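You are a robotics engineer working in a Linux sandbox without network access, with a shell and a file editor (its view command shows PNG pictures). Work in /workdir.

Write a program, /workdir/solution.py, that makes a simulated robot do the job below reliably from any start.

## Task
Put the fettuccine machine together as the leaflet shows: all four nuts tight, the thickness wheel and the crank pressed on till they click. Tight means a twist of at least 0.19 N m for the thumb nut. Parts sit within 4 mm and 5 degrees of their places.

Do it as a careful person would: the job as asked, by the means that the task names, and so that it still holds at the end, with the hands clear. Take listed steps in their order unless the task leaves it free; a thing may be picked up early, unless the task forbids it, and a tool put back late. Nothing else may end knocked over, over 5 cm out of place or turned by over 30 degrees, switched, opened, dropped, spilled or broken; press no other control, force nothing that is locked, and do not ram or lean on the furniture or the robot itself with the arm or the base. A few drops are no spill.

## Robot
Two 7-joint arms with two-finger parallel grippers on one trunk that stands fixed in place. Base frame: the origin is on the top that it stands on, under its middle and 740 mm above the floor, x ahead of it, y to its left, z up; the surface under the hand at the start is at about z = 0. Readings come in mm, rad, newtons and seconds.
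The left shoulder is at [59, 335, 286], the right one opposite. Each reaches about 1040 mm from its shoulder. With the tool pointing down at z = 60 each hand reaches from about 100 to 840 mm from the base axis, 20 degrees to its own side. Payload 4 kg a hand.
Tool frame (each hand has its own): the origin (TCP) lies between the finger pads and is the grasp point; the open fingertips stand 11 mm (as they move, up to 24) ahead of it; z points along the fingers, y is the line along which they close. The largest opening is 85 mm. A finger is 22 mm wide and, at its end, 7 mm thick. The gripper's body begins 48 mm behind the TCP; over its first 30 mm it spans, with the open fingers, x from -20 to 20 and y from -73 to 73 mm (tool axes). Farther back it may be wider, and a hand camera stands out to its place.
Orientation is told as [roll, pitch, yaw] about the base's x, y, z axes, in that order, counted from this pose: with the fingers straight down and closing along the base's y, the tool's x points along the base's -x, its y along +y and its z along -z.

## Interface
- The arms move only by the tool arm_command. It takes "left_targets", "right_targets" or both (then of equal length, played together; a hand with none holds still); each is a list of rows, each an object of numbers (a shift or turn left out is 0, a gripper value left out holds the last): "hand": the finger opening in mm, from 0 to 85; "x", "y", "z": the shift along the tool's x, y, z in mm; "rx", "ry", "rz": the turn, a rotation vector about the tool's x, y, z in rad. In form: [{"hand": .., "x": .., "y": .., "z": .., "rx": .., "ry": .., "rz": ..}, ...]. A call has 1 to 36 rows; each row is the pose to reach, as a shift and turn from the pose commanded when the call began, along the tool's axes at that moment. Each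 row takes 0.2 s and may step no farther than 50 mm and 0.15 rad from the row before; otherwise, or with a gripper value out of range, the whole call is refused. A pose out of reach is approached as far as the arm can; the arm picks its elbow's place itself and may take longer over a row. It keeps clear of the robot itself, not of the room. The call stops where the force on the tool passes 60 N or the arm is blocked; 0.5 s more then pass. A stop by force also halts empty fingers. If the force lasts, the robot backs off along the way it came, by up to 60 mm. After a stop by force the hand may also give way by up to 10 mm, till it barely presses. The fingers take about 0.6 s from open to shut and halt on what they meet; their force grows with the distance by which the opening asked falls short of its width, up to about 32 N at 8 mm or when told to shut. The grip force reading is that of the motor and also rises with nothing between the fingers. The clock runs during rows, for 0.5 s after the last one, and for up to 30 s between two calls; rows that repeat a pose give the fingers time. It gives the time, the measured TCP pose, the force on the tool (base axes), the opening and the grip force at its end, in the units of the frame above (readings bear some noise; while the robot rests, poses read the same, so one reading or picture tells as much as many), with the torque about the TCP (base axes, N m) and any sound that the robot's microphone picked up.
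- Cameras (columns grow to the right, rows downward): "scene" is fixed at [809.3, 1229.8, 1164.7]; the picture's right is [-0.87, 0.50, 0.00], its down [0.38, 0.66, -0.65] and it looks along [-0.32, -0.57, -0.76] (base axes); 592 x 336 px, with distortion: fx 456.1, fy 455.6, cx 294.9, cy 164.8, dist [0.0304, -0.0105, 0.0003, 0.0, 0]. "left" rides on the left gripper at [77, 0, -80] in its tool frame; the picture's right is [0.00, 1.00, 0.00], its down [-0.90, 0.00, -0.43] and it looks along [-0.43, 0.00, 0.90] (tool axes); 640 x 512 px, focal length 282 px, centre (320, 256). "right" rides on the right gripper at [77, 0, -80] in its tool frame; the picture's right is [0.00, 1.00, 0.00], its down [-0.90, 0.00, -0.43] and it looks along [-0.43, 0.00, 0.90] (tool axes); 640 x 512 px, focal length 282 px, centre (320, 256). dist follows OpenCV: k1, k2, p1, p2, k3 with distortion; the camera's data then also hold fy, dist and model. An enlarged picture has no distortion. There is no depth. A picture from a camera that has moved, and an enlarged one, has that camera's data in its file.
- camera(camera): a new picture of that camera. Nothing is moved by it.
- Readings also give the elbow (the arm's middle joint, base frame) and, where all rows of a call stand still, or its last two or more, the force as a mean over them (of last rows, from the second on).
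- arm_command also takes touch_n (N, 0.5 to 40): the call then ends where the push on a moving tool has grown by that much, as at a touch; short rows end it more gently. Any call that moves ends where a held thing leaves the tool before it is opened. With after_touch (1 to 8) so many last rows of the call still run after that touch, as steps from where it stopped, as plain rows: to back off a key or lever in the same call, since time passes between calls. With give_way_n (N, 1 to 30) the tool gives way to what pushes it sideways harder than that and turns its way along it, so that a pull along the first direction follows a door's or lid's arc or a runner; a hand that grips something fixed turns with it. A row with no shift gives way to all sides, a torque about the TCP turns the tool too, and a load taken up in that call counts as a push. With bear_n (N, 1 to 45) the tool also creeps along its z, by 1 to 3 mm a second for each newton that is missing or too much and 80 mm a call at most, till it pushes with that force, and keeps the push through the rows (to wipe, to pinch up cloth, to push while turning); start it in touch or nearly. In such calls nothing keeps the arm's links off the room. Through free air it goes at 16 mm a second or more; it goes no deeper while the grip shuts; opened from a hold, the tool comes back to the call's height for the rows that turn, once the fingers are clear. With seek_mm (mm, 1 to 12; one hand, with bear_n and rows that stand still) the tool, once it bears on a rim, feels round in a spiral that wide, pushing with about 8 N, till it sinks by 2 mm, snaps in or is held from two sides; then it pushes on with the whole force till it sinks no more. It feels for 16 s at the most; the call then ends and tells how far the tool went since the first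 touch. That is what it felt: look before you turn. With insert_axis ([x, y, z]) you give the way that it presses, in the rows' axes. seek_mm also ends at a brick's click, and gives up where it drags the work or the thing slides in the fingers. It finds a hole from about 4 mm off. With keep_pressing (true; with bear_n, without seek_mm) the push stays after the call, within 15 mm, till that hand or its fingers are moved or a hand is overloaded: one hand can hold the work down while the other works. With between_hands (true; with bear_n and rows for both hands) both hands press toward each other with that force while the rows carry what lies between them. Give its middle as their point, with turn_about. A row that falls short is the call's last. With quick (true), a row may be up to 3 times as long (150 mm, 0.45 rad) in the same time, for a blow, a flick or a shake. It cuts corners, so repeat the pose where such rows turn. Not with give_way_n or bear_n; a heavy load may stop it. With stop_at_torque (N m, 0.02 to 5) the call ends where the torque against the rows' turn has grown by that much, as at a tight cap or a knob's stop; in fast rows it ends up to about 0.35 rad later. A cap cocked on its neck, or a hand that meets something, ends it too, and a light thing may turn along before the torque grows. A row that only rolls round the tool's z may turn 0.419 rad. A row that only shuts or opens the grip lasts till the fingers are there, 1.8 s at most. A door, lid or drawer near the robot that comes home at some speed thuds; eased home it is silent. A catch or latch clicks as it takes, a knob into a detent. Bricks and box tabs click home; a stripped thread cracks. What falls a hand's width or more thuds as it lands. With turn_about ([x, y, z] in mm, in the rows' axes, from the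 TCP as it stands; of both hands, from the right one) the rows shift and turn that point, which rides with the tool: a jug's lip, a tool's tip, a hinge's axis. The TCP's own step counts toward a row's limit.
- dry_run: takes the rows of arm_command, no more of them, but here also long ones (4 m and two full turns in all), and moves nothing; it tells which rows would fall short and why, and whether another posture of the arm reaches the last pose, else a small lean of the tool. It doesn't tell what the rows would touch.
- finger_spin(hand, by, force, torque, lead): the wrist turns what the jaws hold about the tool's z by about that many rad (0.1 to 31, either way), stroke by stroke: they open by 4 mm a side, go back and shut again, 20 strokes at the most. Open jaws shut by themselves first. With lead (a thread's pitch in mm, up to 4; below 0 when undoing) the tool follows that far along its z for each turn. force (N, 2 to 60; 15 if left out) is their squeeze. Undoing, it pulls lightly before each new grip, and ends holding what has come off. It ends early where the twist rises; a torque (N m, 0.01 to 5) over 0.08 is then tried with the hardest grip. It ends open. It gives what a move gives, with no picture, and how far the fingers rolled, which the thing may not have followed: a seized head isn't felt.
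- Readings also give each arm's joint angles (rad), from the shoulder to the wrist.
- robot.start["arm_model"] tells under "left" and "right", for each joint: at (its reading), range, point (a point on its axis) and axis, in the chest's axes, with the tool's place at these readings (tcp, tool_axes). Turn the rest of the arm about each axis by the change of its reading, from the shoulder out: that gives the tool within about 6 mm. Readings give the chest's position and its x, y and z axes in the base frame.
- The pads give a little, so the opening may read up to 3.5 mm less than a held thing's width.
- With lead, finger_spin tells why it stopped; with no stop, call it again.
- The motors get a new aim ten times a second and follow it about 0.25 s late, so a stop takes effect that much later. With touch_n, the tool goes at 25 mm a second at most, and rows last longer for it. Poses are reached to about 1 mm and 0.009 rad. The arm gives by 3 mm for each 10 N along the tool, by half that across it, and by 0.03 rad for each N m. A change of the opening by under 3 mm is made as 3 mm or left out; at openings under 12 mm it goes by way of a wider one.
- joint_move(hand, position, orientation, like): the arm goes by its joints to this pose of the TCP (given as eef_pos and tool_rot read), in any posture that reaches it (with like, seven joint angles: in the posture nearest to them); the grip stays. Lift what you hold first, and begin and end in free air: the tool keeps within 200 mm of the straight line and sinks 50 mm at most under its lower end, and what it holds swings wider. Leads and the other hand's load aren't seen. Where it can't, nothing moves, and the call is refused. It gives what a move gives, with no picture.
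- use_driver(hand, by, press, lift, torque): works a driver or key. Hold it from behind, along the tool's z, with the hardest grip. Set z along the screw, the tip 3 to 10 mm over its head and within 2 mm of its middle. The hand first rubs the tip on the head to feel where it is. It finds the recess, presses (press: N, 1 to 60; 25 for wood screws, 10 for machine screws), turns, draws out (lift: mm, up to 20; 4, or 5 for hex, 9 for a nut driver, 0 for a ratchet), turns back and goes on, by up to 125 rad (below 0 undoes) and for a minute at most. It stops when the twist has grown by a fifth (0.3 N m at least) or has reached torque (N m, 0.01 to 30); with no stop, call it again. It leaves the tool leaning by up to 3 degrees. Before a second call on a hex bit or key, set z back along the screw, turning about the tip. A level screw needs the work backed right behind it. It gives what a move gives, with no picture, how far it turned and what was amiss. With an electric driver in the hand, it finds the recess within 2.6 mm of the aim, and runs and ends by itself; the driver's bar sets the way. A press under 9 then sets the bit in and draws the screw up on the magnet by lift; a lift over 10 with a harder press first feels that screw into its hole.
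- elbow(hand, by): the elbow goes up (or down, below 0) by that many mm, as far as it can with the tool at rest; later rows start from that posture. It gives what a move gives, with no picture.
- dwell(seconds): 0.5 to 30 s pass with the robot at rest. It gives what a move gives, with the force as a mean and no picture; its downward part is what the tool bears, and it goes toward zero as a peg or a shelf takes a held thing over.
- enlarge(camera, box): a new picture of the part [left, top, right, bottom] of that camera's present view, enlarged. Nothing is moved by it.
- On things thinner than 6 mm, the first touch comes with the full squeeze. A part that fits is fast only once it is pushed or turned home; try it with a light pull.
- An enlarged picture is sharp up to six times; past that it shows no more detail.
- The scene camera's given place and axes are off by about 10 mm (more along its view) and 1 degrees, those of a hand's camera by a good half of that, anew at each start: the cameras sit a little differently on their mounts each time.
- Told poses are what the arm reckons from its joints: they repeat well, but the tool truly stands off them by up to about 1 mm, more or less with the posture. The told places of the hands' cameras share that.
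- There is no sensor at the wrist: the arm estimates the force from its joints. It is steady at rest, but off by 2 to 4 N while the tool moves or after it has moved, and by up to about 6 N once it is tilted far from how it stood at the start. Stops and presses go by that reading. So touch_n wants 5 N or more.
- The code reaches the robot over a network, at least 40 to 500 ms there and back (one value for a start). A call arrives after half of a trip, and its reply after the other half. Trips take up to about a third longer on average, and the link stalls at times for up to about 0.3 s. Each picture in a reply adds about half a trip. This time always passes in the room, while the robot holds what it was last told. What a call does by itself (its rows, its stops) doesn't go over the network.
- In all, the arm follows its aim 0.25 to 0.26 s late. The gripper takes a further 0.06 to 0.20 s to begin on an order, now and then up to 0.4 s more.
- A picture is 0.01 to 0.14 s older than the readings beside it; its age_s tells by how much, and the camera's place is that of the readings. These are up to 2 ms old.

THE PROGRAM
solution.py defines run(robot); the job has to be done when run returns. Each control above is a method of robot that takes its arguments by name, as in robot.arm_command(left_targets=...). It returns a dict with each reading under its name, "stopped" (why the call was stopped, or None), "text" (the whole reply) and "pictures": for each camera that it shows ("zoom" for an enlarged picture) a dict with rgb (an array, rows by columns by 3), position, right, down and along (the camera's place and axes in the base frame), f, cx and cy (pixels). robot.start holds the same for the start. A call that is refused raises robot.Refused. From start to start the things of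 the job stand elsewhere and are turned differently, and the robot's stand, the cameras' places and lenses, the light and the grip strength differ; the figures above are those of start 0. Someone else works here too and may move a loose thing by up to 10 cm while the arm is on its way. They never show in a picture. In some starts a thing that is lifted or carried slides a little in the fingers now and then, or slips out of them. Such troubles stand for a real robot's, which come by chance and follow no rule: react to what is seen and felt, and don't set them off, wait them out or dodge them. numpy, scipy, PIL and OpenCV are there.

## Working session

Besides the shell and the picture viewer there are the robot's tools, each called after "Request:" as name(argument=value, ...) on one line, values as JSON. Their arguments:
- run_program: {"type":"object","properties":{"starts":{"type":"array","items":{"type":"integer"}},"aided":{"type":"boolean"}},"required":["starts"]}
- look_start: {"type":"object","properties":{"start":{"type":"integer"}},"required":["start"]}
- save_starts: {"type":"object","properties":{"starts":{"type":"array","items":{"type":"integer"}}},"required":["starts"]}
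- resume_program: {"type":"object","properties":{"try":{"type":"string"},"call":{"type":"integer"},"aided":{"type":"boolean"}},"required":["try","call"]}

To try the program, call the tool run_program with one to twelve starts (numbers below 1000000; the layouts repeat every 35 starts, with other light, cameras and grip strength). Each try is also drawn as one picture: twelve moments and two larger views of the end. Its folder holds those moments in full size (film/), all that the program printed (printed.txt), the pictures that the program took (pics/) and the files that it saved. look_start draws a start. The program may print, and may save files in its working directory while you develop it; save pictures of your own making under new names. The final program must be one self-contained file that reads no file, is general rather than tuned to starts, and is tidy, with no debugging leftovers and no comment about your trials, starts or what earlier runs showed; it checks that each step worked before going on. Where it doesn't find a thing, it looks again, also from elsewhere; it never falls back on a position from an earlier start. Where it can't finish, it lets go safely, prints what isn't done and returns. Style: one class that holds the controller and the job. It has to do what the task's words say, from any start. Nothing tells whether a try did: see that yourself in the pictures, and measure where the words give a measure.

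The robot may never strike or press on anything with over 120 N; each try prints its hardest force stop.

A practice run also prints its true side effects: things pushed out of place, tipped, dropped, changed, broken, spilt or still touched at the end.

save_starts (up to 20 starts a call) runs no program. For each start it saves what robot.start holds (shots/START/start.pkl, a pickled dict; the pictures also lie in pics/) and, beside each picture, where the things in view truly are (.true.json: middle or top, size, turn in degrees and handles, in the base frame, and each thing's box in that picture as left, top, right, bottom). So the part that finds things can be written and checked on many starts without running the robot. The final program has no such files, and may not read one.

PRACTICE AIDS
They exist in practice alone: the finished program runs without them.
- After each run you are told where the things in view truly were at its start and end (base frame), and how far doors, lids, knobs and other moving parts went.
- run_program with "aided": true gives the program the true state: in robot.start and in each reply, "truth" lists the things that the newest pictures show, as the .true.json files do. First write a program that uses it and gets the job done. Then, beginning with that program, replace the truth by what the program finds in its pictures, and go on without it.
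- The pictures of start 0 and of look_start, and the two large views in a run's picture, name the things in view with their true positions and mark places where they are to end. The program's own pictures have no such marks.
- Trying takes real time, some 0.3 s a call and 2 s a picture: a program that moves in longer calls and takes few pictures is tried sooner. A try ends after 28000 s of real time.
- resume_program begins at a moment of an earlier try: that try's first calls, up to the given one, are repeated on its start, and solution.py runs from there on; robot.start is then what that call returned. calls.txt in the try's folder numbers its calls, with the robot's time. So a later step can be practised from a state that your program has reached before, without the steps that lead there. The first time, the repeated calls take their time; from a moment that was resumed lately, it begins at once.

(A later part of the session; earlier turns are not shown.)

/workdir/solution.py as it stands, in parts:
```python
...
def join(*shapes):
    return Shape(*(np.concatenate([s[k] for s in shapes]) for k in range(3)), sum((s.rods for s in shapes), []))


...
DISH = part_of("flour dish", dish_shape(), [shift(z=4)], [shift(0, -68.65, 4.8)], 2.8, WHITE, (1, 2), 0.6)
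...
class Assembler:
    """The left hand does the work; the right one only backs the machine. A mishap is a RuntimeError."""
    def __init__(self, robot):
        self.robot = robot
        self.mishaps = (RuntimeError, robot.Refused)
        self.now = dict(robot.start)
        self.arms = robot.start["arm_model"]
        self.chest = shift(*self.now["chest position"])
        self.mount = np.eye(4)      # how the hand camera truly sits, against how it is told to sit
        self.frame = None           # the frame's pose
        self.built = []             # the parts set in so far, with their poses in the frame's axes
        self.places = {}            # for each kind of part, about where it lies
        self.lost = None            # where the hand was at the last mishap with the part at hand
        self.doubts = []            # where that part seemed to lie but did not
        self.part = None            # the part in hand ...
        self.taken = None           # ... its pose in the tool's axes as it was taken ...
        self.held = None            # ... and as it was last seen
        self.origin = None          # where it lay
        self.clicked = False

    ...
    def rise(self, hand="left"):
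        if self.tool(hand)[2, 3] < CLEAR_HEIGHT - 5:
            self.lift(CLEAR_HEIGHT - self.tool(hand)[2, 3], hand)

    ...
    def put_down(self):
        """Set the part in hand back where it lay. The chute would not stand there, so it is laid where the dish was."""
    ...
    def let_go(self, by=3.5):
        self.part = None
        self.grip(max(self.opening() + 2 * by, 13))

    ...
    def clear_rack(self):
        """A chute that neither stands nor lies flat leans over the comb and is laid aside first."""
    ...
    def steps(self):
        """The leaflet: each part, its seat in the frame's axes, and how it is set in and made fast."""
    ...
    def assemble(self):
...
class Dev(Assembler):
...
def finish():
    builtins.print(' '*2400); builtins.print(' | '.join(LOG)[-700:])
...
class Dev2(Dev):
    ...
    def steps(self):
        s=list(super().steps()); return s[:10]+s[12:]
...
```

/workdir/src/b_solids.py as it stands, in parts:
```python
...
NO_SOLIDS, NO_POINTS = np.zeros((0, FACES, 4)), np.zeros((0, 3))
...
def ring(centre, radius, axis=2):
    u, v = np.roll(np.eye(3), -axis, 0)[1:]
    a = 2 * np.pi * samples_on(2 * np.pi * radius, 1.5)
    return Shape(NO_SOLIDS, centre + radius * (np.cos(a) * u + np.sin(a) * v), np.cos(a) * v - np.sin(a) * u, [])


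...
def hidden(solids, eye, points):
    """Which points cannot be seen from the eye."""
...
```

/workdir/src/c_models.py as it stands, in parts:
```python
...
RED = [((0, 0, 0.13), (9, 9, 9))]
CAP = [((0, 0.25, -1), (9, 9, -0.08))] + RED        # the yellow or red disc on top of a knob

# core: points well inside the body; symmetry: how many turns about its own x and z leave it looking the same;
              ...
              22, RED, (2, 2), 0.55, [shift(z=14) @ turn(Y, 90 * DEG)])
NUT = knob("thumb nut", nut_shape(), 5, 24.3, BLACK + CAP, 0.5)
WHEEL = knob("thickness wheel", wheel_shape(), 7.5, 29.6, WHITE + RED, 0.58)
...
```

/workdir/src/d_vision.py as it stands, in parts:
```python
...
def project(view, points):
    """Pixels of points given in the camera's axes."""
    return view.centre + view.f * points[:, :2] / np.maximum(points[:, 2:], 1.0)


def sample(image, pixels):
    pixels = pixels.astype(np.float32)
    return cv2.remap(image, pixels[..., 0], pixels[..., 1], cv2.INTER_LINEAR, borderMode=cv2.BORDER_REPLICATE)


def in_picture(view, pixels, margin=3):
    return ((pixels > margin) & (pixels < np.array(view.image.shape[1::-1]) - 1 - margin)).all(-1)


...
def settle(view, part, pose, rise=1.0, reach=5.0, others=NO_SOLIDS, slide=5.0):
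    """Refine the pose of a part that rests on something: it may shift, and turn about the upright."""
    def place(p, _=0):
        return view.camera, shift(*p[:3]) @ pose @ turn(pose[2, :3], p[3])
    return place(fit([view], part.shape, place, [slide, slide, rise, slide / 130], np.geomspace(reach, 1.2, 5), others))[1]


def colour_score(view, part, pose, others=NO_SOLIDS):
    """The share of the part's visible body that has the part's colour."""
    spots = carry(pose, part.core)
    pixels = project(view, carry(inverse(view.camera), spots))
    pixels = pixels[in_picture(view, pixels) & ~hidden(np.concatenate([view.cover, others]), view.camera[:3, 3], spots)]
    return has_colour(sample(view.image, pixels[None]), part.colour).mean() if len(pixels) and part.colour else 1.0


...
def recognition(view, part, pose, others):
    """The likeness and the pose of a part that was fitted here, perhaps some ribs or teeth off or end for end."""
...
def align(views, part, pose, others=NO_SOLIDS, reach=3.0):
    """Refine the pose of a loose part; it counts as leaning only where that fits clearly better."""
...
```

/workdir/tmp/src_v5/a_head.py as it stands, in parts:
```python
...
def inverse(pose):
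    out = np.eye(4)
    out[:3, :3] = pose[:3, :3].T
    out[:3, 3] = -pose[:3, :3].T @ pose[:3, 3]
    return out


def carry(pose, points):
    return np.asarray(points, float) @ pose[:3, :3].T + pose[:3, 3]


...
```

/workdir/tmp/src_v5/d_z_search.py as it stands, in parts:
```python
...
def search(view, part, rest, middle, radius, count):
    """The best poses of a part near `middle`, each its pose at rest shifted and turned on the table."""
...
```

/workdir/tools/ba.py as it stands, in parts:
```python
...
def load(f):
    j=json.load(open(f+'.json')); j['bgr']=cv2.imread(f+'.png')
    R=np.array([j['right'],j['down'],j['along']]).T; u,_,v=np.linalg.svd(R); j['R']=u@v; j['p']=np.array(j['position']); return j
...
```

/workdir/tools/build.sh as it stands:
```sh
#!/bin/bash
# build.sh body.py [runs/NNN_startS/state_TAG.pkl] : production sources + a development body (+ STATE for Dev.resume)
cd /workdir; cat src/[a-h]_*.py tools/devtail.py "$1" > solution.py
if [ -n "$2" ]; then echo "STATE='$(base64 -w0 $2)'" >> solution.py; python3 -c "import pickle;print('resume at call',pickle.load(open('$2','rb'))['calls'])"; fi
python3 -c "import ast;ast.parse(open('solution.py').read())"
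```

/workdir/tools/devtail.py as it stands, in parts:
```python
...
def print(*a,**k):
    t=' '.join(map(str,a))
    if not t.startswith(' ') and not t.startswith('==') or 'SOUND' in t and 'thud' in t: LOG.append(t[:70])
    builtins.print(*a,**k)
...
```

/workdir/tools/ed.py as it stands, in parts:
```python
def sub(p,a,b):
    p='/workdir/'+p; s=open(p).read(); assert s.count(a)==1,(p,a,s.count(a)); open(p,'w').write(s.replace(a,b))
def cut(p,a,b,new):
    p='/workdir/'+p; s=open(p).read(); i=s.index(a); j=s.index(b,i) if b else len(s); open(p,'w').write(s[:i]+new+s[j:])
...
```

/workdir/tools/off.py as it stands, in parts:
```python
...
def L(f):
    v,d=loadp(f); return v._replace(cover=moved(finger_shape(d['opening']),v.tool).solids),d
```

```bash
cd /workdir && sed -n 1,290p src/h_job.py
```

```text
    def machine(self, but=None):
        """The shape of the frame with the parts in it."""
        return join(NOTHING, *(moved(part.shape, self.frame @ pose) for part, pose in [(FRAME, np.eye(4))] + self.built
                               if part is not but))

    def near_machine(self, point):
        return np.linalg.norm((point - self.frame[:3, 3])[:2]) < 190

    def spot(self, view, part, middle):
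        """The likeliest pose of a loose part near a point on the table or on the machine, after its likeness."""
        machine, found = self.machine(), [(0, shift(*middle))]
        heights = (90, 115, 135) if middle[2] > 60 else (0, 11) if self.near_machine(middle) else (0,)

        def possible(pose):
            body = moved(part.shape, pose)
            borne = body.points[:, 2].min() < 30 or clash(moved(body, shift(z=-9)), machine, 0)
            doubted = sum(np.linalg.norm(pose[:3, 3] - place) < 15 for place in self.doubts) > 1
            return borne and not doubted and not clash(body, machine, 3)

        rests = part.rests + part.falls * (part in self.fallen)
        for rest in (shift(z=height) @ rest for height in heights for rest in rests):
            for _, pose in search(view, part, rest, middle, 130, 4):
                pose = align([view], part, settle(view, part, pose, 3, others=machine.solids), machine.solids)
                score, pose = recognition(view, part, pose, machine.solids)
                found.append((score * possible(pose), pose))
            if max(found, key=first)[0] > 1.4 * part.sure:
                break
        return max(found, key=first)

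    def survey(self):
        """Note about where the parts lie, to either side of the frame."""
        for middle, parts in (((310, 0, 20), (SMOOTH, CHUTE)), ((330, 670, 20), (DISH, BAR, NUT, WHEEL, CRANK))):
            view = self.look(middle, 420, 1.3)
            for part in parts:
                self.places[part.name] = search(view, part, part.rests[0], middle, 230, 1)[0][1][:3, 3]
        self.places[SHORT.name] = self.places[LONG.name] = self.places[SMOOTH.name]
        self.places[COMB.name] = self.places[CHUTE.name] + [30, 0, 0]

    def find(self, part):
        """A picture that shows the part, and its pose. The search begins where it was lost or last seen."""
        spots = [self.places[part.name]]
        on_machine = carry(self.frame, (-10, 0, 120))
        if self.lost is not None:
            spots = [on_machine] * int(self.near_machine(self.lost)) + [self.lost * [1, 1, 0]] + spots
        table = [np.array([x, y, 0]) for x in (220, 420) for y in range(-100, 901, 200)]
        spots += sorted(table + [on_machine], key=lambda spot: np.linalg.norm(spot - spots[0]))
        self.grip(max(self.opening(), 60))
        for heading, enough in ((180, part.sure), (250, 0.85 * part.sure)):
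            for middle in spots:
                for _ in range(3):
                    view = self.look(middle + [0, 0, 15], 300, 1.5, heading * DEG, (25 if part is COMB else 10) * DEG)
                    score, pose = self.spot(view, part, middle)
                    if score > enough and np.linalg.norm((pose[:3, 3] - middle)[:2]) < 100:
                        return view, pose
                    if score < 0.8 * enough:
                        break
                    if np.linalg.norm((pose[:3, 3] - middle)[:2]) < 10:
                        break
                    middle = np.r_[pose[:2, 3], middle[2]]
            self.fallen.append(part)
        raise RuntimeError("it is not to be seen")

    # ------------------------------------------------------------ the frame

    def find_frame(self):
        middle = (330, 310, 100) if self.frame is None else carry(self.frame, (-20, 0, 100))
        whole = FRAME._replace(shape=join(FRAME.shape, *(moved(part.shape, pose) for part, pose in self.built)))
        for heading, distance in ((180, 380), (240, 400), (120, 440)):
            view = self.look(middle, distance, 1.3, heading * DEG)
            fits = [settle(view, whole, pose, 5, 14) for _, pose in search(view, whole, np.eye(4), middle, 170, 3)]
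            score, pose = max(((edge_score(view, whole.shape, pose)[0], pose) for pose in fits), key=first)
            if score > 0.4:
                self.frame = flat(*pose[:2, 3], 0, yaw_of(pose))
                return view
        raise RuntimeError("the frame is not to be seen")

    def calibrate(self):
        """Learn from several views of the frame how the camera sits on the hand."""
        def place(p, k):
            return views[k].camera @ nudge(p[4:]), shift(*p[:3]) @ self.frame @ turn(Z, p[3])

        def tried(offset):
            start = np.r_[offset, 0, views[0].camera[:3, :3].T @ offset, 0, 0, 0]
            p = start + fit(views, FRAME.shape, lambda p, k: place(start + p, k),
                            [8, 8, 0.3, 0.05, 6, 6, 8, 0.012, 0.012, 0.012], (14, 10, 7, 5, 3, 2, 1.5, 1.2))
            return min(edge_score(view._replace(camera=place(p, k)[0]), FRAME.shape, place(p, k)[1])[0]
                       for k, view in enumerate(views)), p

        for _ in range(3):
            views = [self.find_frame()]
            for distance, zoom, heading, slant in ((300, 1.4, 80, 12), (230, 1.1, 180, -8), (300, 1.4, 280, 12)):
                views.append(self.look(carry(self.frame, (-20, 0, 100)), distance, zoom, heading * DEG, slant * DEG))
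            score, p = max(map(tried, product((0, -7, 7), (0, -7, 7), (0,))), key=first)
            if score > 0.4:
                self.frame, self.mount = place(p * [1, 1, 0, 1, 1, 1, 1, 1, 1, 1], 0)[1], nudge(p[4:])
                return
        raise RuntimeError("the views of the frame do not agree")

    def face_frame(self):
        """Slide the frame to the middle between the trays and turn its crank side to the left, a little at a time."""
        goal = np.array([340, (self.places[BAR.name][1] + self.places[CHUTE.name][1]) / 2 + 35, 0])
        for _ in range(16):
            middle = carry(self.frame, (-20, 0, 0))
            slide, spin = goal - middle, wrap(90 * DEG - yaw_of(self.frame))
            if np.linalg.norm(slide) < 20 and abs(spin) < 8 * DEG:
                return
            try:
                self.drag_frame(middle, slide, np.clip(spin, -0.9, 0.9) if np.linalg.norm(slide) < 45 else 0.0)
            except self.mishaps as mishap:
                print(f"frame: {mishap}")
            self.grip(85)
            self.rise()
            self.find_frame()
        raise RuntimeError("the frame does not follow the hand")

    def drag_frame(self, middle, slide, spin):
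        """Hold the frame by its gearbox, slide it, then turn it about its middle."""
        lag = np.sign(spin) * min(6 * DEG, abs(spin))       # the fingers give by so much before the frame turns
        slides = [shift(*slide * t) for t in np.linspace(0, 1, int(np.linalg.norm(slide) / 6) + 2)]
        turns = [shift(*middle + slide) @ turn(Z, spin * t) @ shift(*-middle)
                 for t in np.linspace(0, 1, int(abs(spin) / 0.06) + 2)]
        gearbox, plans = self.frame @ shift(-121, 0, CHEEK_TOP - 12), []
        for lean in (0, 12, 24, 34):
            for flip in (0, np.pi):
                grasp = turn(Y, lean * DEG) @ turn(Z, flip) @ DOWN @ shift(z=-5)
                path = [m @ gearbox @ grasp for m in slides]
                path += [m @ gearbox @ turn(Z, lag * min(k / 3, 1)) @ grasp for k, m in enumerate(turns)]
                plans.append((min(self.ease(*path[::6], path[-1]), 0.2) - lean / 1000, path))
        path = max(plans, key=first)[1]
        self.grip(82)
        self.travel(shift(z=60) @ path[0])
        if self.feel(path[0], touch=8) > 4 or abs(self.grip(0) - 59) > 5:
            raise RuntimeError("the fingers do not get at the gearbox")
        self.play(path)

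    def follow_frame(self, view):
        """Refresh the frame's pose from a close picture; gives whether it is still about where it was."""
        others = self.machine(but=FRAME).solids
        if self.part:
            others = np.concatenate([others, moved(self.part.shape, view.tool @ self.held).solids])
        fits = [settle(view, FRAME, self.frame, 0.7, reach, others, reach / 4) for reach in (6, 20)]
        (score, count), pose = max(((edge_score(view, FRAME.shape, pose, others), pose) for pose in fits), key=first)
        if score > 0.35 and count > 150:
            self.frame = settle(view, FRAME_TOP, pose, 0.7, 4, others, 1.5)
        return score > 0.3 or count <= 150

    # ------------------------------------------------------------ handling a part

    def fits(self, tool, opening):
        """Whether the hand gets to this pose from above without meeting the table or the machine."""
        hand, machine = join(finger_shape(opening), WRIST), self.machine()
        return (tool[2, 2] < -0.5 and carry(tool, hand.points)[:, 2].min() > 0
                and not any(clash(moved(hand, tool @ shift(z=-z)), machine) for z in (0, 20, 40, 60)))

    def holds(self, part, pose, seat):
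        """The ways to take the part, as (turn that leaves it looking the same, grasp), best first."""
        twins = [turn(Z, a) for a in np.linspace(0, 2 * np.pi, min(part.symmetry[1], 8), endpoint=False)]
        ways = []
        for leans in ((0,), (-12, 12), (-24, 24)):
            for (k, upright), lean in product(enumerate(part.grasps), leans):
                grasp = leaning(upright, lean * DEG, part.width)
                goal = self.frame @ self.entry(part, seat, grasp) @ grasp
                if lean and not self.fits(shift(z=20) @ goal, part.width):
                    continue
                there = min(self.ease(goal), 0.3)
                for twin in twins:
                    ease = min(self.ease(pose @ twin @ grasp), there)
                    if ease > 0.02 and self.fits(pose @ twin @ grasp, max(part.width + 8, 14)):
                        ways.append((ease - 0.03 * (k // 2) - abs(lean) / 400, twin, grasp))
            if any(way[0] > 0.08 for way in ways):
                break
        return [way[1:] for way in sorted(ways, key=first, reverse=True)]

    def entry(self, part, seat, grasp):
        """The pose in which a part goes into its seat: the crank's arm stands so that the hand has room."""
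        turns = [seat @ turn(X, a * DEG) for a in (90, -90, 120, -120) if part is CRANK]
        return next((pose for pose in turns if self.fits(self.frame @ pose @ grasp, 4)), seat)

    def overturn(self, part, pose):
        """Give a part that lies on its side or its head a quarter turn toward standing; a bar topples the last of it."""
        middle = carry(pose, (part.shape.points.min(0) + part.shape.points.max(0)) / 2)
        width, tip, headings = part.width, (-3.5, 0, 0.5), range(0, 360, 45) if pose[2, 2] < -0.6 else (0,)
        grips = [(turn(Z, 0), 55, -35), (turn(Z, np.pi), 35, -55)]
        if part is BAR:
            width, tip, headings = 13.8, (0, 0, 3.5), (0, 180)
            grips = [(ACROSS, 0, -52), (inverse(ACROSS), 0, -52)]
        ways = []
        for heading, (roll, before, after) in product(headings, grips):
            base = flat(*middle, np.arctan2(pose[1, 2], pose[0, 2]) + heading * DEG)
            grasp = shift(*tip) @ turn(Y, before * DEG) @ roll @ DOWN @ shift(z=-tip_depth(width))
            way = base @ grasp, base @ turn(Y, (after - before) * DEG) @ grasp
            ways.append((self.ease(shift(z=200) @ way[0], *way) * all(self.fits(shift(z=8) @ tool, width + 8) for tool in way), *way))
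        ease, take, leave = max(ways, key=first)
        self.grip(width + 10)
        if ease > 0:
            self.travel(take @ shift(z=-50))
        if ease <= 0 or self.feel(take) > 5:
            self.doubts.append(pose[:3, 3])
            raise RuntimeError("the fingers do not get at it")
        self.grip(0)
        self.lift(30)
        self.move(shift(z=30) @ leave)
        self.feel(shift(z=-5) @ leave)
        self.grip(width + 10)
        self.move(self.tool() @ shift(z=-50))

    def pick(self, part, seat):
        view, pose = self.find(part)
        if part in (BAR, NUT, WHEEL) and pose[2, 2] < 0.6:
            self.overturn(part, pose)
            raise RuntimeError("it did not lie the right way up")
        others = self.machine().solids
        for twin, grasp in self.holds(part, pose, seat)[:4]:
            self.grip(max(part.width + 8, 14))
            try:
                self.travel(pose @ twin @ grasp @ shift(z=-60))
            except self.mishaps:
                continue
            close = self.snap(pose[:3, 3], 1.25)
            pose = align([view, close], part, pose, others, 7)
            if likeness(close, part, pose, others) < LIKELY:
                self.doubts.append(pose[:3, 3])
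                raise RuntimeError("it is no longer where it was")
            self.move(pose @ twin @ grasp @ shift(z=-50))
            if self.feel(pose @ twin @ grasp) < 3:
                break
            self.move(self.tool() @ shift(z=-40))
        else:
            self.doubts.append(pose[:3, 3])
            raise RuntimeError("the fingers do not get at it")
        if abs(self.grip(0) - part.width) > min(2.0, 0.4 * part.width) or not self.grips_true(part, inverse(grasp)):
            self.grip(max(part.width, self.opening()) + 10)
            raise RuntimeError("the fingers did not close on it as meant")
        self.part, self.taken, self.held, self.origin = part, inverse(grasp), inverse(grasp), pose @ twin
        if not self.near_machine(pose[:3, 3]):
            self.places[part.name] = pose[:3, 3] * [1, 1, 0]
        self.lift(40, stride=12)

    def grips_true(self, part, taken):
        """Whether a long part lies in the shut fingers as planned: it may have been moved along them meanwhile."""
        if part.symmetry[1] == ROUND:
            return True
        view = self.snap((self.tool() @ taken)[:3, 3], 1.1)
        count = edge_score(view, part.shape, view.tool @ taken)[1]

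        def tried(x):
            def place(p, _=0):
                return view.camera, view.tool @ shift(x) @ nudge(p) @ taken
            p = fit([view], part.shape, place, [2.5, 0.5, 1, 0.01, 0.015, 0.01], (4, 2.5, 1.5))
            return likeness(view, part, place(p)[1], expected=count) - 0.06 * (abs(x + p[0]) > 6), x + p[0]

        return abs(max(map(tried, range(-66, 67, 6)), key=first)[1]) <= 6

    def put_down(self):
        """Set the part in hand back where it lay. The chute would not stand there, so it is laid where the dish was."""
        poses = [self.origin]
        if self.part is CHUTE:
            poses = [flat(*self.places[DISH.name], k * 90 * DEG) @ shift(y=-50) @ CHUTE.rests[1] for k in range(4)]
        pose = max(poses, key=lambda pose: self.ease(pose @ inverse(self.held)))
        self.travel(shift(z=45) @ pose @ inverse(self.held))
        self.feel(pose @ inverse(self.held))
        self.places[self.part.name], self.lost = pose[:3, 3] * [1, 1, 0], None
        self.let_go()
        self.move(self.tool() @ shift(z=-50))

    def follow_part(self, view):
        """Refresh the pose of the part in the fingers: it may have slid along the pads, swung about them, or sagged."""
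        part, down, drops = self.part, -view.tool[2, :3], (0, 3, 6, 9, 12)
        swings, sags, slack = np.arange(-3, 4) * 0.08, (0,), [0.5, 0.5, 1.5, 0.02, 0.025, 0.01]
        if part is DISH or part.symmetry[1] == ROUND:
            swings, slack[4] = (0,), 1e-4
        if part is CHUTE:
            swings, sags, slack[0] = (-0.06, -0.03, 0, 0.03, 0.06), np.sign(self.taken[1, 3]) * np.arange(5) * 0.03, 2.0
        count = edge_score(view, part.shape, view.tool @ self.taken)[1]

        def slid(p):
            return shift(*p[2] * down + [p[0], p[1], 18]) @ turn(p[3:]) @ shift(z=-18) @ self.taken

        def tried(aside, drop, sag, swing):
            start = np.array([aside, 0, drop, sag, swing, 0])
            p = start + fit([view], part.shape, lambda p, _: (view.camera, view.tool @ slid(p + start)), slack, (4, 2.5, 1.5, 1.2))
            oddness = np.linalg.norm([1.5 * aside, p[2], p[4] / DEG])
            return likeness(view, part, view.tool @ slid(p), expected=count) - 0.004 * oddness, p

        starts = [*product((0,), drops, sags, swings), *product((-6, -3, 3, 6), drops, (0,), (0,))]
        score, p = max((tried(*start) for start in starts), key=first)
        if score < 0.3 and len(swings) > 1:
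            starts = product((0,), drops[::2], sags[::2], np.arange(-16, 17) * 0.05)
            score, p = max((score, p), *(tried(*start) for start in starts), key=first)
```

```bash
cd /workdir && sed -n 290,540p src/h_job.py
```

```text
            score, p = max((score, p), *(tried(*start) for start in starts), key=first)
        self.held = slid(p)
        return score

    def hand_for(self, pose):
        """Where the tool is when the part in hand has this pose in the frame's axes."""
        return self.frame @ pose @ inverse(self.held)

    def aim(self, pose):
        """Bring the part in hand to a pose in the frame's axes, corrected by pictures of both."""
        self.go_above(self.hand_for(pose))
        for _ in range(2):
            view = self.snap((self.tool() @ self.held)[:3, 3], 1.1)
            self.follow_part(view)
            if apart(self.taken, self.held)[1] > 18 * DEG:
                self.put_down()
                raise RuntimeError("it has turned in the fingers")
            if not self.follow_frame(view):
                raise RuntimeError("the frame has moved")
            if self.feel(self.hand_for(pose)) > 3:
                raise RuntimeError("something is in its way")

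    def lower(self, seat, hover, stop=0.0, within=3.0, touch=6.0):
        """Lower the part in hand from `hover` to `stop` above its seat."""
        self.aim(shift(z=hover) @ seat)
        if self.feel(self.hand_for(shift(z=stop) @ seat), touch=touch) > within:
            raise RuntimeError("it does not go in")
        self.let_go()
        self.move(self.tool() @ shift(z=-65))

    def let_go(self, by=3.5):
        self.part = None
        self.grip(max(self.opening() + 2 * by, 13))

    def inspect(self, part, seat):
        """How a part sits in the machine: its likeness and its step from the seat."""
        self.grip(max(self.opening(), 60))
        middle = carry(self.frame @ seat, part.shape.points.mean(0))
        heading, slant = (270, 35) if part is CRANK else (180, 22)
        view = self.look(middle, 260, 1.5, heading * DEG, slant * DEG)
        self.built.append((part, seat))
        self.follow_frame(view)
        self.built.pop()
        others = self.machine().solids

        def tried(start):
            p = fit([view], part.shape, lambda p, _: (view.camera, self.frame @ seat @ start @ nudge(p)),
                    [1.5, 1.5, 0.5 if part is DISH else 2, 0.03, 0.03, 0.02], (5, 3, 2, 1.5), others)
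            return likeness(view, part, self.frame @ seat @ start @ nudge(p), others), step_of(start @ nudge(p))

        starts = [shift(z=z) for z in (0, 3, 6, 10)]
        if part is DISH:
            starts = [shift(x, y) for x in (0, -3, 3) for y in (0, -3, 3)]
        if part is CRANK:
            starts = [turn(X, a * DEG) for a in range(-124, 125, 4)]
        return max(map(tried, starts), key=lambda c: c[0] - 0.015 * np.linalg.norm(c[1][:3]))

    def press(self, direction):
        """Push on in small steps till the part clicks, then ease off."""
        for _ in range(24):
            if self.clicked or -direction @ self.now["left_ft_force"] > 42:
                break
            self.move(shift(*1.5 * direction) @ self.tool())
        for _ in range(12):
            if -direction @ self.now["left_ft_force"] < 5:
                break
            self.move(shift(*-3 * direction) @ self.tool())

    # ------------------------------------------------------------ setting the parts in

    def set_dish(self, seat):
        """Down in front of the chute's guides, then back over the rim."""
        self.aim(shift(0, -25, 150) @ seat)
        for pose in (shift(0, -25, 30), shift(0, 0, 22)):
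            if self.feel(self.hand_for(pose @ seat)) > 3:
                raise RuntimeError("something is in its way")
        if self.feel(self.hand_for(shift(z=-1) @ seat)) > 14:
            raise RuntimeError("it does not go in")
        self.let_go()
        self.lift(140)

    def set_roller(self, seat):
        """The fingers do not fit beside a neighbour, so such a roller is let go in the mouth of its slots."""
        self.lower(seat, 42, 19 if seat[1, 3] < max(ROLLER_Y) else 2)

    def set_comb(self, seat):
        self.lower(seat, 37, 4)

    def set_bar(self, seat):
        self.lower(seat, 33)

    def set_nut(self, seat):
        self.lower(seat, 18, 5.5)

    def set_wheel(self, seat):
        self.lower(seat, 17, 1, 4, 11)

    def set_chute(self, seat):
        self.lower(seat, 52, 1, 4)

    def set_crank(self, seat):
        """Push the socket home over the axle, while the right hand stands against the gearbox."""
        entry, out = self.entry(CRANK, seat, inverse(self.taken)), self.frame[:3, 0]
        self.aim(shift(x=24) @ entry)
        if self.feel(self.hand_for(shift(x=4) @ entry), touch=8) < 6:
            backing = self.frame @ shift(-138, -15, 100) @ turn(Y, -20 * DEG) @ turn(Z, np.pi) @ DOWN @ shift(-11, 0, -24)
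            self.grip(0, "right")
            self.travel(shift(*-12 * out) @ backing, "right")
            self.feel(shift(*3 * out) @ backing, "right")
            self.press(-out)
            if self.clicked:
                self.let_go()
                self.move(self.hand_for(shift(x=1) @ entry))
            else:
                self.move(shift(*10 * out) @ self.tool())
            self.move(shift(*-20 * out) @ self.tool("right"), "right")
            self.park_right()
        if not self.clicked:
            self.move(shift(*25 * out) @ self.tool())
            raise RuntimeError("it does not go on")
        self.move(self.tool() @ shift(z=-60))

    # ------------------------------------------------------------ making them fast

    def tighten_nut(self, seat, step):
        """Run the nut down its stud. Once it is seen to be down, turn it as hard as the fingers can."""
        down = step[2] < 0.8
        grasp = max((self.frame @ shift(z=step[2]) @ seat @ grasp for grasp in NUT.grasps), key=self.ease)
        self.grip(NUT.width + 10)
        self.travel(shift(z=20) @ grasp)
        if self.feel(grasp) > 3:
            raise RuntimeError("the fingers do not get at it")
        if down:
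            self.call("finger_spin", hand="left", by=6.3, force=60, torque=0.8)
        for _ in range(0 if down else 4):
            if self.call("finger_spin", hand="left", by=15, force=15, torque=0.3, lead=1.0):
                break
        self.lift(60)
        return down

    def press_wheel(self, seat, step):
        top = self.frame @ seat @ shift(z=20 + step[2])
        top = max((top @ turn(Z, a) @ DOWN @ shift(z=-tip_depth(0)) for a in (0, np.pi)), key=self.ease)
        self.grip(0)
        self.travel(shift(z=10) @ top)
        self.feel(top)
        self.press(-Z)
        self.lift(60)
        return self.clicked

    def hang_crank(self, seat, step):
        """Lead the handle round till the arm hangs straight down."""
        if abs(step[3]) < 2.5 * DEG:
            return True
        grasp = turn(Y, 20 * DEG) @ turn(Z, np.pi) @ DOWN @ shift(z=-16)
        path = [self.frame @ shift(*carry(seat @ turn(X, angle), (58, 0, -70))) @ grasp
                for angle in np.linspace(step[3], 0, int(abs(step[3]) / 0.08) + 2)]
        self.grip(45)
        self.travel(shift(z=40) @ path[0])
        if self.feel(path[0]) < 3:
            self.grip(18)
            self.play(path)
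        self.grip(45)
        self.rise()
        return False

    # ------------------------------------------------------------ the job

    def recover(self, part, mishap):
        """Get the hands clear after a mishap; a part that met the machine may have pushed it."""
        print(f"{part.name}: {mishap}")
        self.lost = self.tool()[:3, 3]
        with suppress(*self.mishaps):
            self.rise()
            self.park_right()
            if self.near_machine(self.lost):
                self.find_frame()

    def install(self, part, seat, set_in, fasten=None):
        """Fetch a part, set it in and make it fast, going back as far as needed after a mishap."""
        placed, failures, self.clicked, self.lost, self.doubts = False, 0, False, None, []
        for _ in range(12):
            try:
                if self.part and failures >= 3:
                    self.put_down()
                if not placed:
                    if not self.part:
                        failures = 0
                        self.pick(part, seat)
                    set_in(seat)
                score, step = self.inspect(part, seat)
                placed = self.clicked or score > LIKELY and abs(step[2]) < (8 if part is NUT else 3)
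                if not placed:
                    self.lost = carry(self.frame, seat[:3, 3])
                    self.fallen.append(part)
                    print(f"{part.name}: it does not sit in its place")
                elif not fasten or fasten(seat, step):
                    self.built.append((part, seat @ nudge(step * [1, 1, 0, 0, 0, 1])))
                    return
            except self.mishaps as mishap:
                failures += 1
                self.recover(part, mishap)
        raise RuntimeError(f"the {part.name} could not be fitted")

    def clear_rack(self):
        """A chute that neither stands nor lies flat leans over the comb and is laid aside first."""
        self.lost, self.doubts = None, []
        for _ in range(5):
            try:
                if not self.part:
                    if not 10 * DEG < np.arccos(self.find(CHUTE)[1][2, 2]) < 48 * DEG:
                        return
                    self.pick(CHUTE, CHUTE_SEAT)
                return self.put_down()
            except self.mishaps as mishap:
                self.recover(CHUTE, mishap)
        raise RuntimeError("the feed chute could not be taken off the comb")

    def steps(self):
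        """The leaflet: each part, its seat in the frame's axes, and how it is set in and made fast."""
        yield DISH, shift(z=PLATE_TOP), self.set_dish
        for part, y in zip((SMOOTH, SMOOTH, SHORT, LONG), ROLLER_Y):
            yield part, shift(0, y, AXLE_Z), self.set_roller
        yield COMB, shift(0, COMB_Y, SLOT_FLOOR), self.set_comb
        for x in (-CHEEK_X, CHEEK_X):
            yield BAR, shift(x, 0, CHEEK_TOP), self.set_bar
        for x, y in ((-1, -1), (1, 1), (-1, 1), (1, -1)):
            yield NUT, shift(x * CHEEK_X, y * STUD_Y, BAR_TOP), self.set_nut, self.tighten_nut
        yield WHEEL, shift(PIN_X, 0, CHEEK_TOP + 1), self.set_wheel, self.press_wheel
        yield CHUTE, CHUTE_SEAT, self.set_chute
        yield CRANK, shift(AXLE_END - 16, ROLLER_Y[-1], AXLE_Z), self.set_crank, self.hang_crank

    def assemble(self):
        self.park_right()
        self.calibrate()
        self.survey()
        self.face_frame()
        for step in self.steps():
            self.install(*step)
            if step[0] is DISH:
                self.clear_rack()
        self.rise()
```

```bash
cd /workdir && cat tools/off.py tools/ed.py && cat > tmp/t1.py <<'E'
exec(open('tools/off.py').read())
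np.set_printoptions(precision=2)
seen=set(); tiles=[]
for f in sorted(glob.glob('runs/03[012]_start*/v*_find.pkl')):
    d=pickle.load(open(f,'rb'))
    if not 8<=len(d['built'])<=12: continue
    v=None
    for T in d['truth']:
        for name,p in (('nut',NUT),('wheel',WHEEL)):
            if name not in T['name'] or T['centre'][2]>40 or T['tilt']!=0: continue
            if (name,f[:17]) in seen or np.linalg.norm(np.array(T['centre'])-d['target'])>100: continue
            if v is None: v,d=L(f[:-9])
            if not in_picture(v,project(v,carry(inverse(v.camera),np.array([T['centre']]))),40).all() or hidden(v.cover,v.camera[:3,3],np.array([T['centre']])).any(): continue
            seen.add((name,f[:17]))
            s,pose=max((recognition(v,p,align([v],p,settle(v,p,q,3)),NO_SOLIDS) for _,q in search(v,p,p.rests[0],T['centre'],10,2)),key=first)
            c=colour_score(v,p._replace(core=ring((0,0,18),2).points,colour=CAP),pose)
            px=project(v,carry(inverse(v.camera),carry(pose,ring((0,0,18),2).points)))
            rgb=sample(v.image,px[None])[0].mean(0)
            r,g,b=np.log(rgb+6)
            print(f[5:22],name,'%.2f %.2f'%(s,c),rgb,np.array([(r+g+b)/3,r-b,.6*r-g+.4*b]))
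E
python3 tmp/t1.py
```

```text
exec(open('/workdir/tools/dv.py').read())
import time
src=open('src/g_control.py').read()+open('src/h_job.py').read(); exec(src)
P={p.name:p for p in list(globals().values()) if isinstance(p,Part)}
def A_of(v,d):
    A=Assembler.__new__(Assembler); A.frame=d['frame']; A.built=[(P[n],s) for n,s in d['built']]; A.part=P.get(d['part']); A.held=d['held']; A.doubts=[]; A.fallen=[]; A.taken=d.get('held0'); return A
U=np.array([1,1,1,1/DEG,1/DEG,1/DEG]); np.set_printoptions(precision=1)
def L(f):
    v,d=loadp(f); return v._replace(cover=moved(finger_shape(d['opening']),v.tool).solids),d
def sub(p,a,b):
    p='/workdir/'+p; s=open(p).read(); assert s.count(a)==1,(p,a,s.count(a)); open(p,'w').write(s.replace(a,b))
def cut(p,a,b,new):
    p='/workdir/'+p; s=open(p).read(); i=s.index(a); j=s.index(b,i) if b else len(s); open(p,'w').write(s[:i]+new+s[j:])
H='src/h_job.py'; G='src/g_control.py'; V='src/d_vision.py'; M='src/c_models.py'; D='tools/devtail.py'
030_start4/v051_f nut 0.73 0.94 [231.58 229.69 166.12] [ 5.36  0.32 -0.12]
030_start4/v075_f wheel 0.88 1.00 [108.89  27.88  19.77] [3.84 1.49 0.62]
030_start5/v049_f nut 0.62 0.89 [231.5  228.45 167.67] [ 5.36  0.31 -0.11]
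030_start5/v073_f wheel 0.84 1.00 [104.77  33.62  25.81] [3.95 1.25 0.53]
030_start9/v050_f nut 0.60 1.00 [107.7   71.86  19.2 ] [ 4.11  1.51 -0.22]
030_start9/v074_f wheel 0.82 1.00 [165.4   71.35  59.09] [4.56 0.97 0.41]
031_start11/v061_ nut 0.62 0.68 [254.2  253.63 190.75] [ 5.47  0.28 -0.11]
031_start11/v074_ wheel 0.87 1.00 [135.22  45.26  35.71] [4.21 1.22 0.53]
031_start13/v061_ nut 0.66 1.00 [125.84  82.33  22.58] [ 4.24  1.53 -0.21]
031_start13/v071_ wheel 0.86 1.00 [169.32  60.29  47.99] [4.45 1.18 0.5 ]
031_start21/v058_ nut 0.67 1.00 [227.51 172.31  65.33] [ 4.97  1.19 -0.2 ]
031_start21/v068_ wheel 0.90 1.00 [146.05  37.94  29.07] [4.12 1.47 0.65]
031_start24/v064_ nut 0.38 0.00 [235.25 236.18 218.6 ] [ 5.46  0.07 -0.03]
031_start24/v074_ wheel 0.84 1.00 [152.74  62.89  52.35] [4.46 1.   0.43]
031_start30/v061_ nut 0.44 0.07 [254.23 253.98 211.21] [ 5.5   0.18 -0.07]
031_start30/v076_ wheel 0.90 1.00 [172.57  66.48  55.59] [4.53 1.06 0.48]
031_start32/v061_ nut 0.78 1.00 [254.67 247.89 171.21] [ 5.43  0.39 -0.13]
031_start32/v071_ wheel 0.89 1.00 [167.52  63.13  51.8 ] [4.48 1.1  0.48]
031_start34/v060_ nut 0.65 1.00 [136.12  96.65  28.74] [ 4.38  1.41 -0.24]
031_start34/v070_ wheel 0.88 1.00 [151.65  41.82  29.7 ] [4.17 1.49 0.6 ]
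031_start6/v078_f nut 0.75 1.00 [232.65 186.17  75.11] [ 5.04  1.08 -0.22]
031_start6/v088_f wheel 0.89 1.00 [160.35  66.22  55.8 ] [4.51 0.99 0.44]
031_start9/v060_f nut 0.69 1.00 [254.44 247.5  154.69] [ 5.39  0.48 -0.17]
031_start9/v070_f wheel 0.80 1.00 [161.77  69.85  57.81] [4.54 0.97 0.41]
032_start1/v069_f nut 0.62 1.00 [87.75 57.7  13.42] [ 3.89  1.57 -0.24]
032_start1/v082_f wheel 0.78 1.00 [165.55  72.86  58.71] [4.56 0.97 0.39]
032_start10/v068_ nut 0.41 0.00 [253.99 253.94 220.05] [ 5.51  0.14 -0.06]
032_start10/v081_ wheel 0.92 1.00 [163.71  74.22  63.33] [4.59 0.9  0.39]
032_start12/v067_ wheel 0.85 1.00 [170.17  56.37  44.42] [4.41 1.25 0.54]
032_start12/v072_ nut 0.71 1.00 [218.66 165.44  57.86] [ 4.91  1.26 -0.23]
032_start14/v063_ wheel 0.88 1.00 [142.14  44.64  34.91] [4.21 1.29 0.56]
032_start14/v081_ nut 0.66 1.00 [199.68 156.68  57.73] [ 4.86  1.17 -0.23]
032_start15/v069_ nut 0.67 0.74 [254.62 248.35 185.3 ] [ 5.45  0.31 -0.1 ]
032_start15/v084_ wheel 0.90 1.00 [130.04  47.27  37.67] [4.22 1.14 0.48]
032_start16/v066_ nut 0.74 1.00 [243.09 229.69 136.81] [ 5.31  0.56 -0.17]
032_start16/v079_ wheel 0.90 1.00 [140.41  45.89  37.22] [4.23 1.22 0.55]
032_start17/v068_ nut 0.64 1.00 [101.31  65.92  18.67] [ 4.05  1.47 -0.19]
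032_start17/v081_ wheel 0.89 1.00 [111.17  26.62  18.64] [3.82 1.56 0.65]
032_start18/v088_ nut 0.69 1.00 [110.39  71.97  19.29] [ 4.11  1.53 -0.21]
032_start18/v102_ wheel 0.88 1.00 [131.81  30.88  20.92] [3.94 1.63 0.66]
032_start19/v071_ nut 0.42 0.00 [254.7  254.55 220.53] [ 5.52  0.14 -0.06]
032_start19/v084_ wheel 0.89 1.00 [162.96  58.14  46.51] [4.42 1.17 0.5 ]
032_start2/v067_f nut 0.75 1.00 [254.73 254.75 160.02] [ 5.41  0.45 -0.18]
032_start2/v080_f wheel 0.91 1.00 [161.33  54.3   45.91] [4.39 1.17 0.55]
032_start22/v070_ wheel 0.90 1.00 [112.69  37.42  30.65] [4.05 1.18 0.54]
032_start22/v078_ nut 0.78 1.00 [192.56 166.47  72.36] [ 4.93  0.93 -0.23]
032_start8/v066_f nut 0.78 1.00 [254.04 254.25 158.56] [ 5.41  0.46 -0.18]
032_start8/v079_f wheel 0.91 1.00 [166.41  57.9   45.61] [4.42 1.21 0.51]
```

```bash
cd /workdir && cat > tmp/e.py <<'E'
exec(open('tools/ed.py').read())
sub(M,'''CAP = [((0, 0.25, -1), (9, 9, -0.08))] + RED        # the yellow or red disc on top of a knob
''','''GLEAMING = [((0, 0.25, -1), (9, 9, -0.08)), ((5.1, -0.1, -1), (9, 9, 0.1))]       # the brass disc on top of a nut
''')
sub(M,'BLACK + CAP','BLACK + GLEAMING')
sub(V,'colour=CAP)','colour=GLEAMING if part is NUT else RED)')
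E
python3 tmp/e.py && sed -i 's/colour=CAP/colour=GLEAMING if p is NUT else RED/' tmp/t.py && time python3 tmp/t.py
```

```text
('nut', 0) 21 min [0.62 0.21 0.26] med [0.73 0.26 0.48] max [0.78 0.29 0.54]
('nut', 90) 3 min [0.23 0.29 0.48] med [0.24 0.39 0.74] max [0.28 0.43 0.75]
('nut', 180) 4 min [0.34 0.57 0.24] med [0.37 0.64 0.33] max [0.44 0.7  0.37]
('wheel', 0) 21 min [0.78 0.32 0.3 ] med [0.89 0.39 0.41] max [0.92 0.42 0.45]
('wheel', 90) 9 min [0.18 0.26 0.66] med [0.21 0.3  0.76] max [0.21 0.32 0.87]
('wheel', 180) 6 min [0.22 0.73 0.21] med [0.3  0.88 0.23] max [0.33 0.94 0.32]
[1. 1. 1. 1. 1. 1. 1. 1.]
real	0m34.378s
user	0m34.218s
sys	0m0.303s
```

```bash
cd /workdir && cat > tmp/e.py <<'E'
exec(open('tools/ed.py').read())
cut(H,'''            if step[0] is DISH:
                self.clear_rack()
''',None,'''            if step[0] is DISH:
                self.clear_rack()

    def work(self):
        """Do the job and get the hands clear. Where it cannot be finished, let go safely and tell what is missing."""
        try:
            self.assemble()
        except self.mishaps as mishap:
            print(f"Stopped: {mishap}.")
            with suppress(*self.mishaps):
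                if self.part:
                    self.put_down()
            with suppress(*self.mishaps):
                self.let_go()
        for hand in ("left", "right"):
            with suppress(*self.mishaps):
                self.rise(hand)
        missing = [step[0].name for step in self.steps()][len(self.built):]
        print("Not fitted: " + ", ".join(missing) if missing else "The machine is put together.")


def run(robot):
    Assembler(robot).work()
''')
sub(G,'self.mishaps = (RuntimeError, robot.Refused)','self.mishaps = (RuntimeError, ValueError, robot.Refused)')
E
python3 tmp/e.py && cat > tmp/full.py <<'E'
def run(robot):
    A=Dev(robot)
    A.work()
    finish()
E
cat > tools/final.sh <<'E'
#!/bin/bash
cd /workdir; cat src/[a-h]_*.py > solution.py; python3 -c "import ast;ast.parse(open('solution.py').read())"; wc -l solution.py
E
chmod +x tools/final.sh; cp -r src tmp/src_v6; tools/build.sh tmp/full.py; python3 -c "
import solution; print('ok')"; python3 -m pyflakes solution.py 2>/dev/null | head
```

```text
ok
```

Request:
run_program(starts=[0,3,4,5,20,23,25,27,28,29,31,33], aided=true)

```text
start 0: the program ran to its end; ended at 2145 s after 717 calls; force stops 0; side effects: none; picture: runs/033_start0/film.png
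truly, at the start (base frame, mm): pasta machine frame middle [342.0, 351.0, 75.0], turned 159.0 degrees; long grooved roller middle [377.0, 39.0, 24.0], turned 174.0 degrees; short grooved roller middle [471.0, 24.0, 24.0], turned 173.0 degrees; smooth roller middle [424.0, 26.0, 24.0], turned 173.0 degrees; smooth roller middle [330.0, 29.0, 24.0], turned 173.0 degrees; scraper comb middle [290.0, 31.0, 32.0], turned 88.0 degrees; feed chute middle [229.0, 33.0, 51.0], turned 88.0 degrees; flour dish middle [293.0, 703.0, 13.0], turned 99.0 degrees; bearing bar middle [307.0, 545.0, 11.0], turned 90.0 degrees; bearing bar middle [307.0, 600.0, 11.0], turned 90.0 degrees; thumb nut middle [430.0, 545.0, 13.0], turned 90.0 degrees; thumb nut middle [430.0, 600.0, 13.0], turned 90.0 degrees; thumb nut middle [482.0, 545.0, 13.0], turned 90.0 degrees; thumb nut middle [482.0, 600.0, 13.0], turned 90.0 degrees; thickness wheel middle [457.0, 767.0, 14.0], turned 90.0 degrees; hand crank middle [448.0, 690.0, 14.0], turned 180.0 degrees
truly, at the end (base frame, mm): pasta machine frame middle [330.0, 320.0, 75.0], turned 95.0 degrees; long grooved roller middle [368.0, 354.0, 102.0], turned 5.0 degrees; short grooved roller middle [343.0, 342.0, 102.0], turned -174.0 degrees; smooth roller middle [287.0, 338.0, 102.0], turned -174.0 degrees; smooth roller middle [313.0, 340.0, 102.0], turned -174.0 degrees; scraper comb middle [390.0, 347.0, 110.0], turned 95.0 degrees; feed chute middle [238.0, 332.0, 141.0], turned 95.0 degrees; flour dish middle [330.0, 341.0, 21.0], turned 95.0 degrees; bearing bar middle [321.0, 427.0, 132.0], turned 95.0 degrees; bearing bar middle [335.0, 253.0, 132.0], turned 94.0 degrees; thumb nut middle [401.0, 434.0, 147.0], turned 149.0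 degrees; thumb nut middle [416.0, 260.0, 147.0], turned 166.0 degrees; thumb nut middle [242.0, 420.0, 147.0], turned 150.0 degrees; thumb nut middle [256.0, 247.0, 147.0], turned 153.0 degrees; thickness wheel middle [339.0, 219.0, 135.0], turned -162.0 degrees; hand crank middle [358.0, 484.0, 67.0], turned 4.0 degrees
s put together.
                                                                                                                                                                                                                                                                                                                                                                                                                                                                                                                                                                                                                                                                                                                                                                                                                                                                                                                                                                                                                                                                                                                                                                                                                                                                                                                                                                                                                                                                                                                                                                                                                                                                                                                                                                                                                                                                                                                                                                                                                                                                                                                                            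                                                                                                                                                                                                                                                                                                                                                    
thumb nut: the fingers did not close on it as meant | The machine is put together.

start 3: the program ran to its end; ended at 2396 s after 882 calls; force stops 0; side effects: none; picture: runs/033_start3/film.png
truly, at the start (base frame, mm): pasta machine frame middle [368.0, 341.0, 75.0], turned -11.0 degrees; long grooved roller middle [382.0, 25.0, 24.0], turned 176.0 degrees; short grooved roller middle [476.0, 14.0, 24.0], turned 175.0 degrees; smooth roller middle [429.0, 14.0, 24.0], turned 175.0 degrees; smooth roller middle [335.0, 13.0, 24.0], turned 175.0 degrees; scraper comb middle [295.0, 13.0, 32.0], turned 90.0 degrees; feed chute middle [234.0, 13.0, 51.0], turned 90.0 degrees; flour dish middle [290.0, 722.0, 13.0], turned 90.0 degrees; bearing bar middle [307.0, 545.0, 11.0], turned 90.0 degrees; bearing bar middle [307.0, 600.0, 11.0], turned 90.0 degrees; thumb nut middle [430.0, 545.0, 13.0], turned 90.0 degrees; thumb nut middle [430.0, 600.0, 13.0], turned 90.0 degrees; thumb nut middle [482.0, 545.0, 13.0], turned 90.0 degrees; thumb nut middle [482.0, 600.0, 13.0], turned 90.0 degrees; thickness wheel middle [440.0, 770.0, 14.0], turned 34.0 degrees; hand crank middle [448.0, 690.0, 14.0], turned 180.0 degrees
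truly, at the end (base frame, mm): pasta machine frame middle [345.0, 312.0, 75.0], turned 87.0 degrees; long grooved roller middle [388.0, 342.0, 102.0], turned 177.0 degrees; short grooved roller middle [361.0, 332.0, 102.0], turned -3.0 degrees; smooth roller middle [305.0, 335.0, 102.0], turned 177.0 degrees; smooth roller middle [330.0, 335.0, 102.0], turned 178.0 degrees; scraper comb middle [408.0, 330.0, 110.0], turned 87.0 degrees; feed chute middle [234.0, 13.0, 51.0], turned 90.0 degrees; flour dish middle [347.0, 334.0, 21.0], turned 87.0 degrees; bearing bar middle [351.0, 419.0, 132.0], turned 87.0 degrees; bearing bar middle [340.0, 246.0, 132.0], turned 87.0 degrees; thumb nut middle [261.0, 251.0, 147.0], turned 139.0 degrees; thumb nut middle [421.0, 242.0, 147.0], turned 139.0 degrees; thumb nut middle [-19.0, 112.0, 13.0], turned 30.0 degrees; thumb nut middle [271.0, 424.0, 147.0], turned 138.0 degrees; thickness wheel middle [440.0, 770.0, 14.0], turned 34.0 degrees; hand crank middle [479.0, 702.0, 14.0], turned 123.0 degrees
                                                                                                                                                                                                                                                                                                                                                                                                                                                                                                                                                                                                                                                                                                                                                                                                                                                                                                                                                                                                                                                                                                                                                                                                                                                                                                                                                                                      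                                                                                                                                                                                                                                                                                                                                                                                                                                                                                               
   [389] SOUND ['heard: thud'] | thumb nut: it does not sit in its place | thumb nut: the fingers do not get at it | thumb nut: the fingers do not get at it | thumb nut: it did not lie the right way up | thumb nut: the fingers do not get at it | thumb nut: the fingers do not get at it | thumb nut: the fingers do not get at it | thumb nut: the fingers do not get at it | thumb nut: the fingers do not get at it | thumb nut: the fingers do not get at it | thumb nut: the fingers do not get at it | thumb nut: the fingers do not get at it | thumb nut: the fingers do not get at it | Stopped: the thumb nut could not be fitted. | Not fitted: thumb nut, thickness wheel, feed chute, crank

start 4: the program ran to its end; ended at 2595 s after 705 calls; force stops 0; side effects: none; picture: runs/033_start4/film.png
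truly, at the start (base frame, mm): pasta machine frame middle [313.0, 305.0, 75.0], turned -88.0 degrees; long grooved roller middle [342.0, -26.0, 24.0], turned 167.0 degrees; short grooved roller middle [433.0, -52.0, 24.0], turned 166.0 degrees; smooth roller middle [386.0, -45.0, 24.0], turned 166.0 degrees; smooth roller middle [293.0, -30.0, 24.0], turned 166.0 degrees; scraper comb middle [254.0, -24.0, 32.0], turned 81.0 degrees; feed chute middle [194.0, -15.0, 51.0], turned 81.0 degrees; flour dish middle [240.0, 672.0, 13.0], turned 90.0 degrees; bearing bar middle [257.0, 495.0, 11.0], turned 90.0 degrees; bearing bar middle [257.0, 550.0, 11.0], turned 90.0 degrees; thumb nut middle [380.0, 495.0, 13.0], turned 90.0 degrees; thumb nut middle [380.0, 550.0, 13.0], turned 90.0 degrees; thumb nut middle [432.0, 495.0, 13.0], turned 90.0 degrees; thumb nut middle [432.0, 550.0, 13.0], turned 90.0 degrees; thickness wheel middle [366.0, 726.0, 14.0], turned -11.0 degrees; hand crank middle [398.0, 640.0, 14.0], turned 180.0 degrees
truly, at the end (base frame, mm): pasta machine frame middle [340.0, 298.0, 75.0], turned 91.0 degrees; long grooved roller middle [381.0, 330.0, 102.0], turned 1.0 degrees; short grooved roller middle [355.0, 318.0, 102.0], turned -179.0 degrees; smooth roller middle [300.0, 319.0, 102.0], turned -178.0 degrees; smooth roller middle [325.0, 320.0, 102.0], turned -178.0 degrees; scraper comb middle [402.0, 320.0, 110.0], turned 90.0 degrees; feed chute middle [249.0, 318.0, 141.0], turned 91.0 degrees; flour dish middle [341.0, 319.0, 21.0], turned 90.0 degrees; bearing bar middle [340.0, 231.0, 132.0], turned 90.0 degrees; bearing bar middle [339.0, 405.0, 132.0], turned 90.0 degrees; thumb nut middle [261.0, 231.0, 147.0], turned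 89.0 degrees; thumb nut middle [259.0, 405.0, 147.0], turned 117.0 degrees; thumb nut middle [421.0, 233.0, 147.0], turned 119.0 degrees; thumb nut middle [419.0, 407.0, 147.0], turned 132.0 degrees; thickness wheel middle [341.0, 197.0, 135.0], turned 74.0 degrees; hand crank middle [380.0, 461.0, 67.0], turned -15.0 degrees
s put together.
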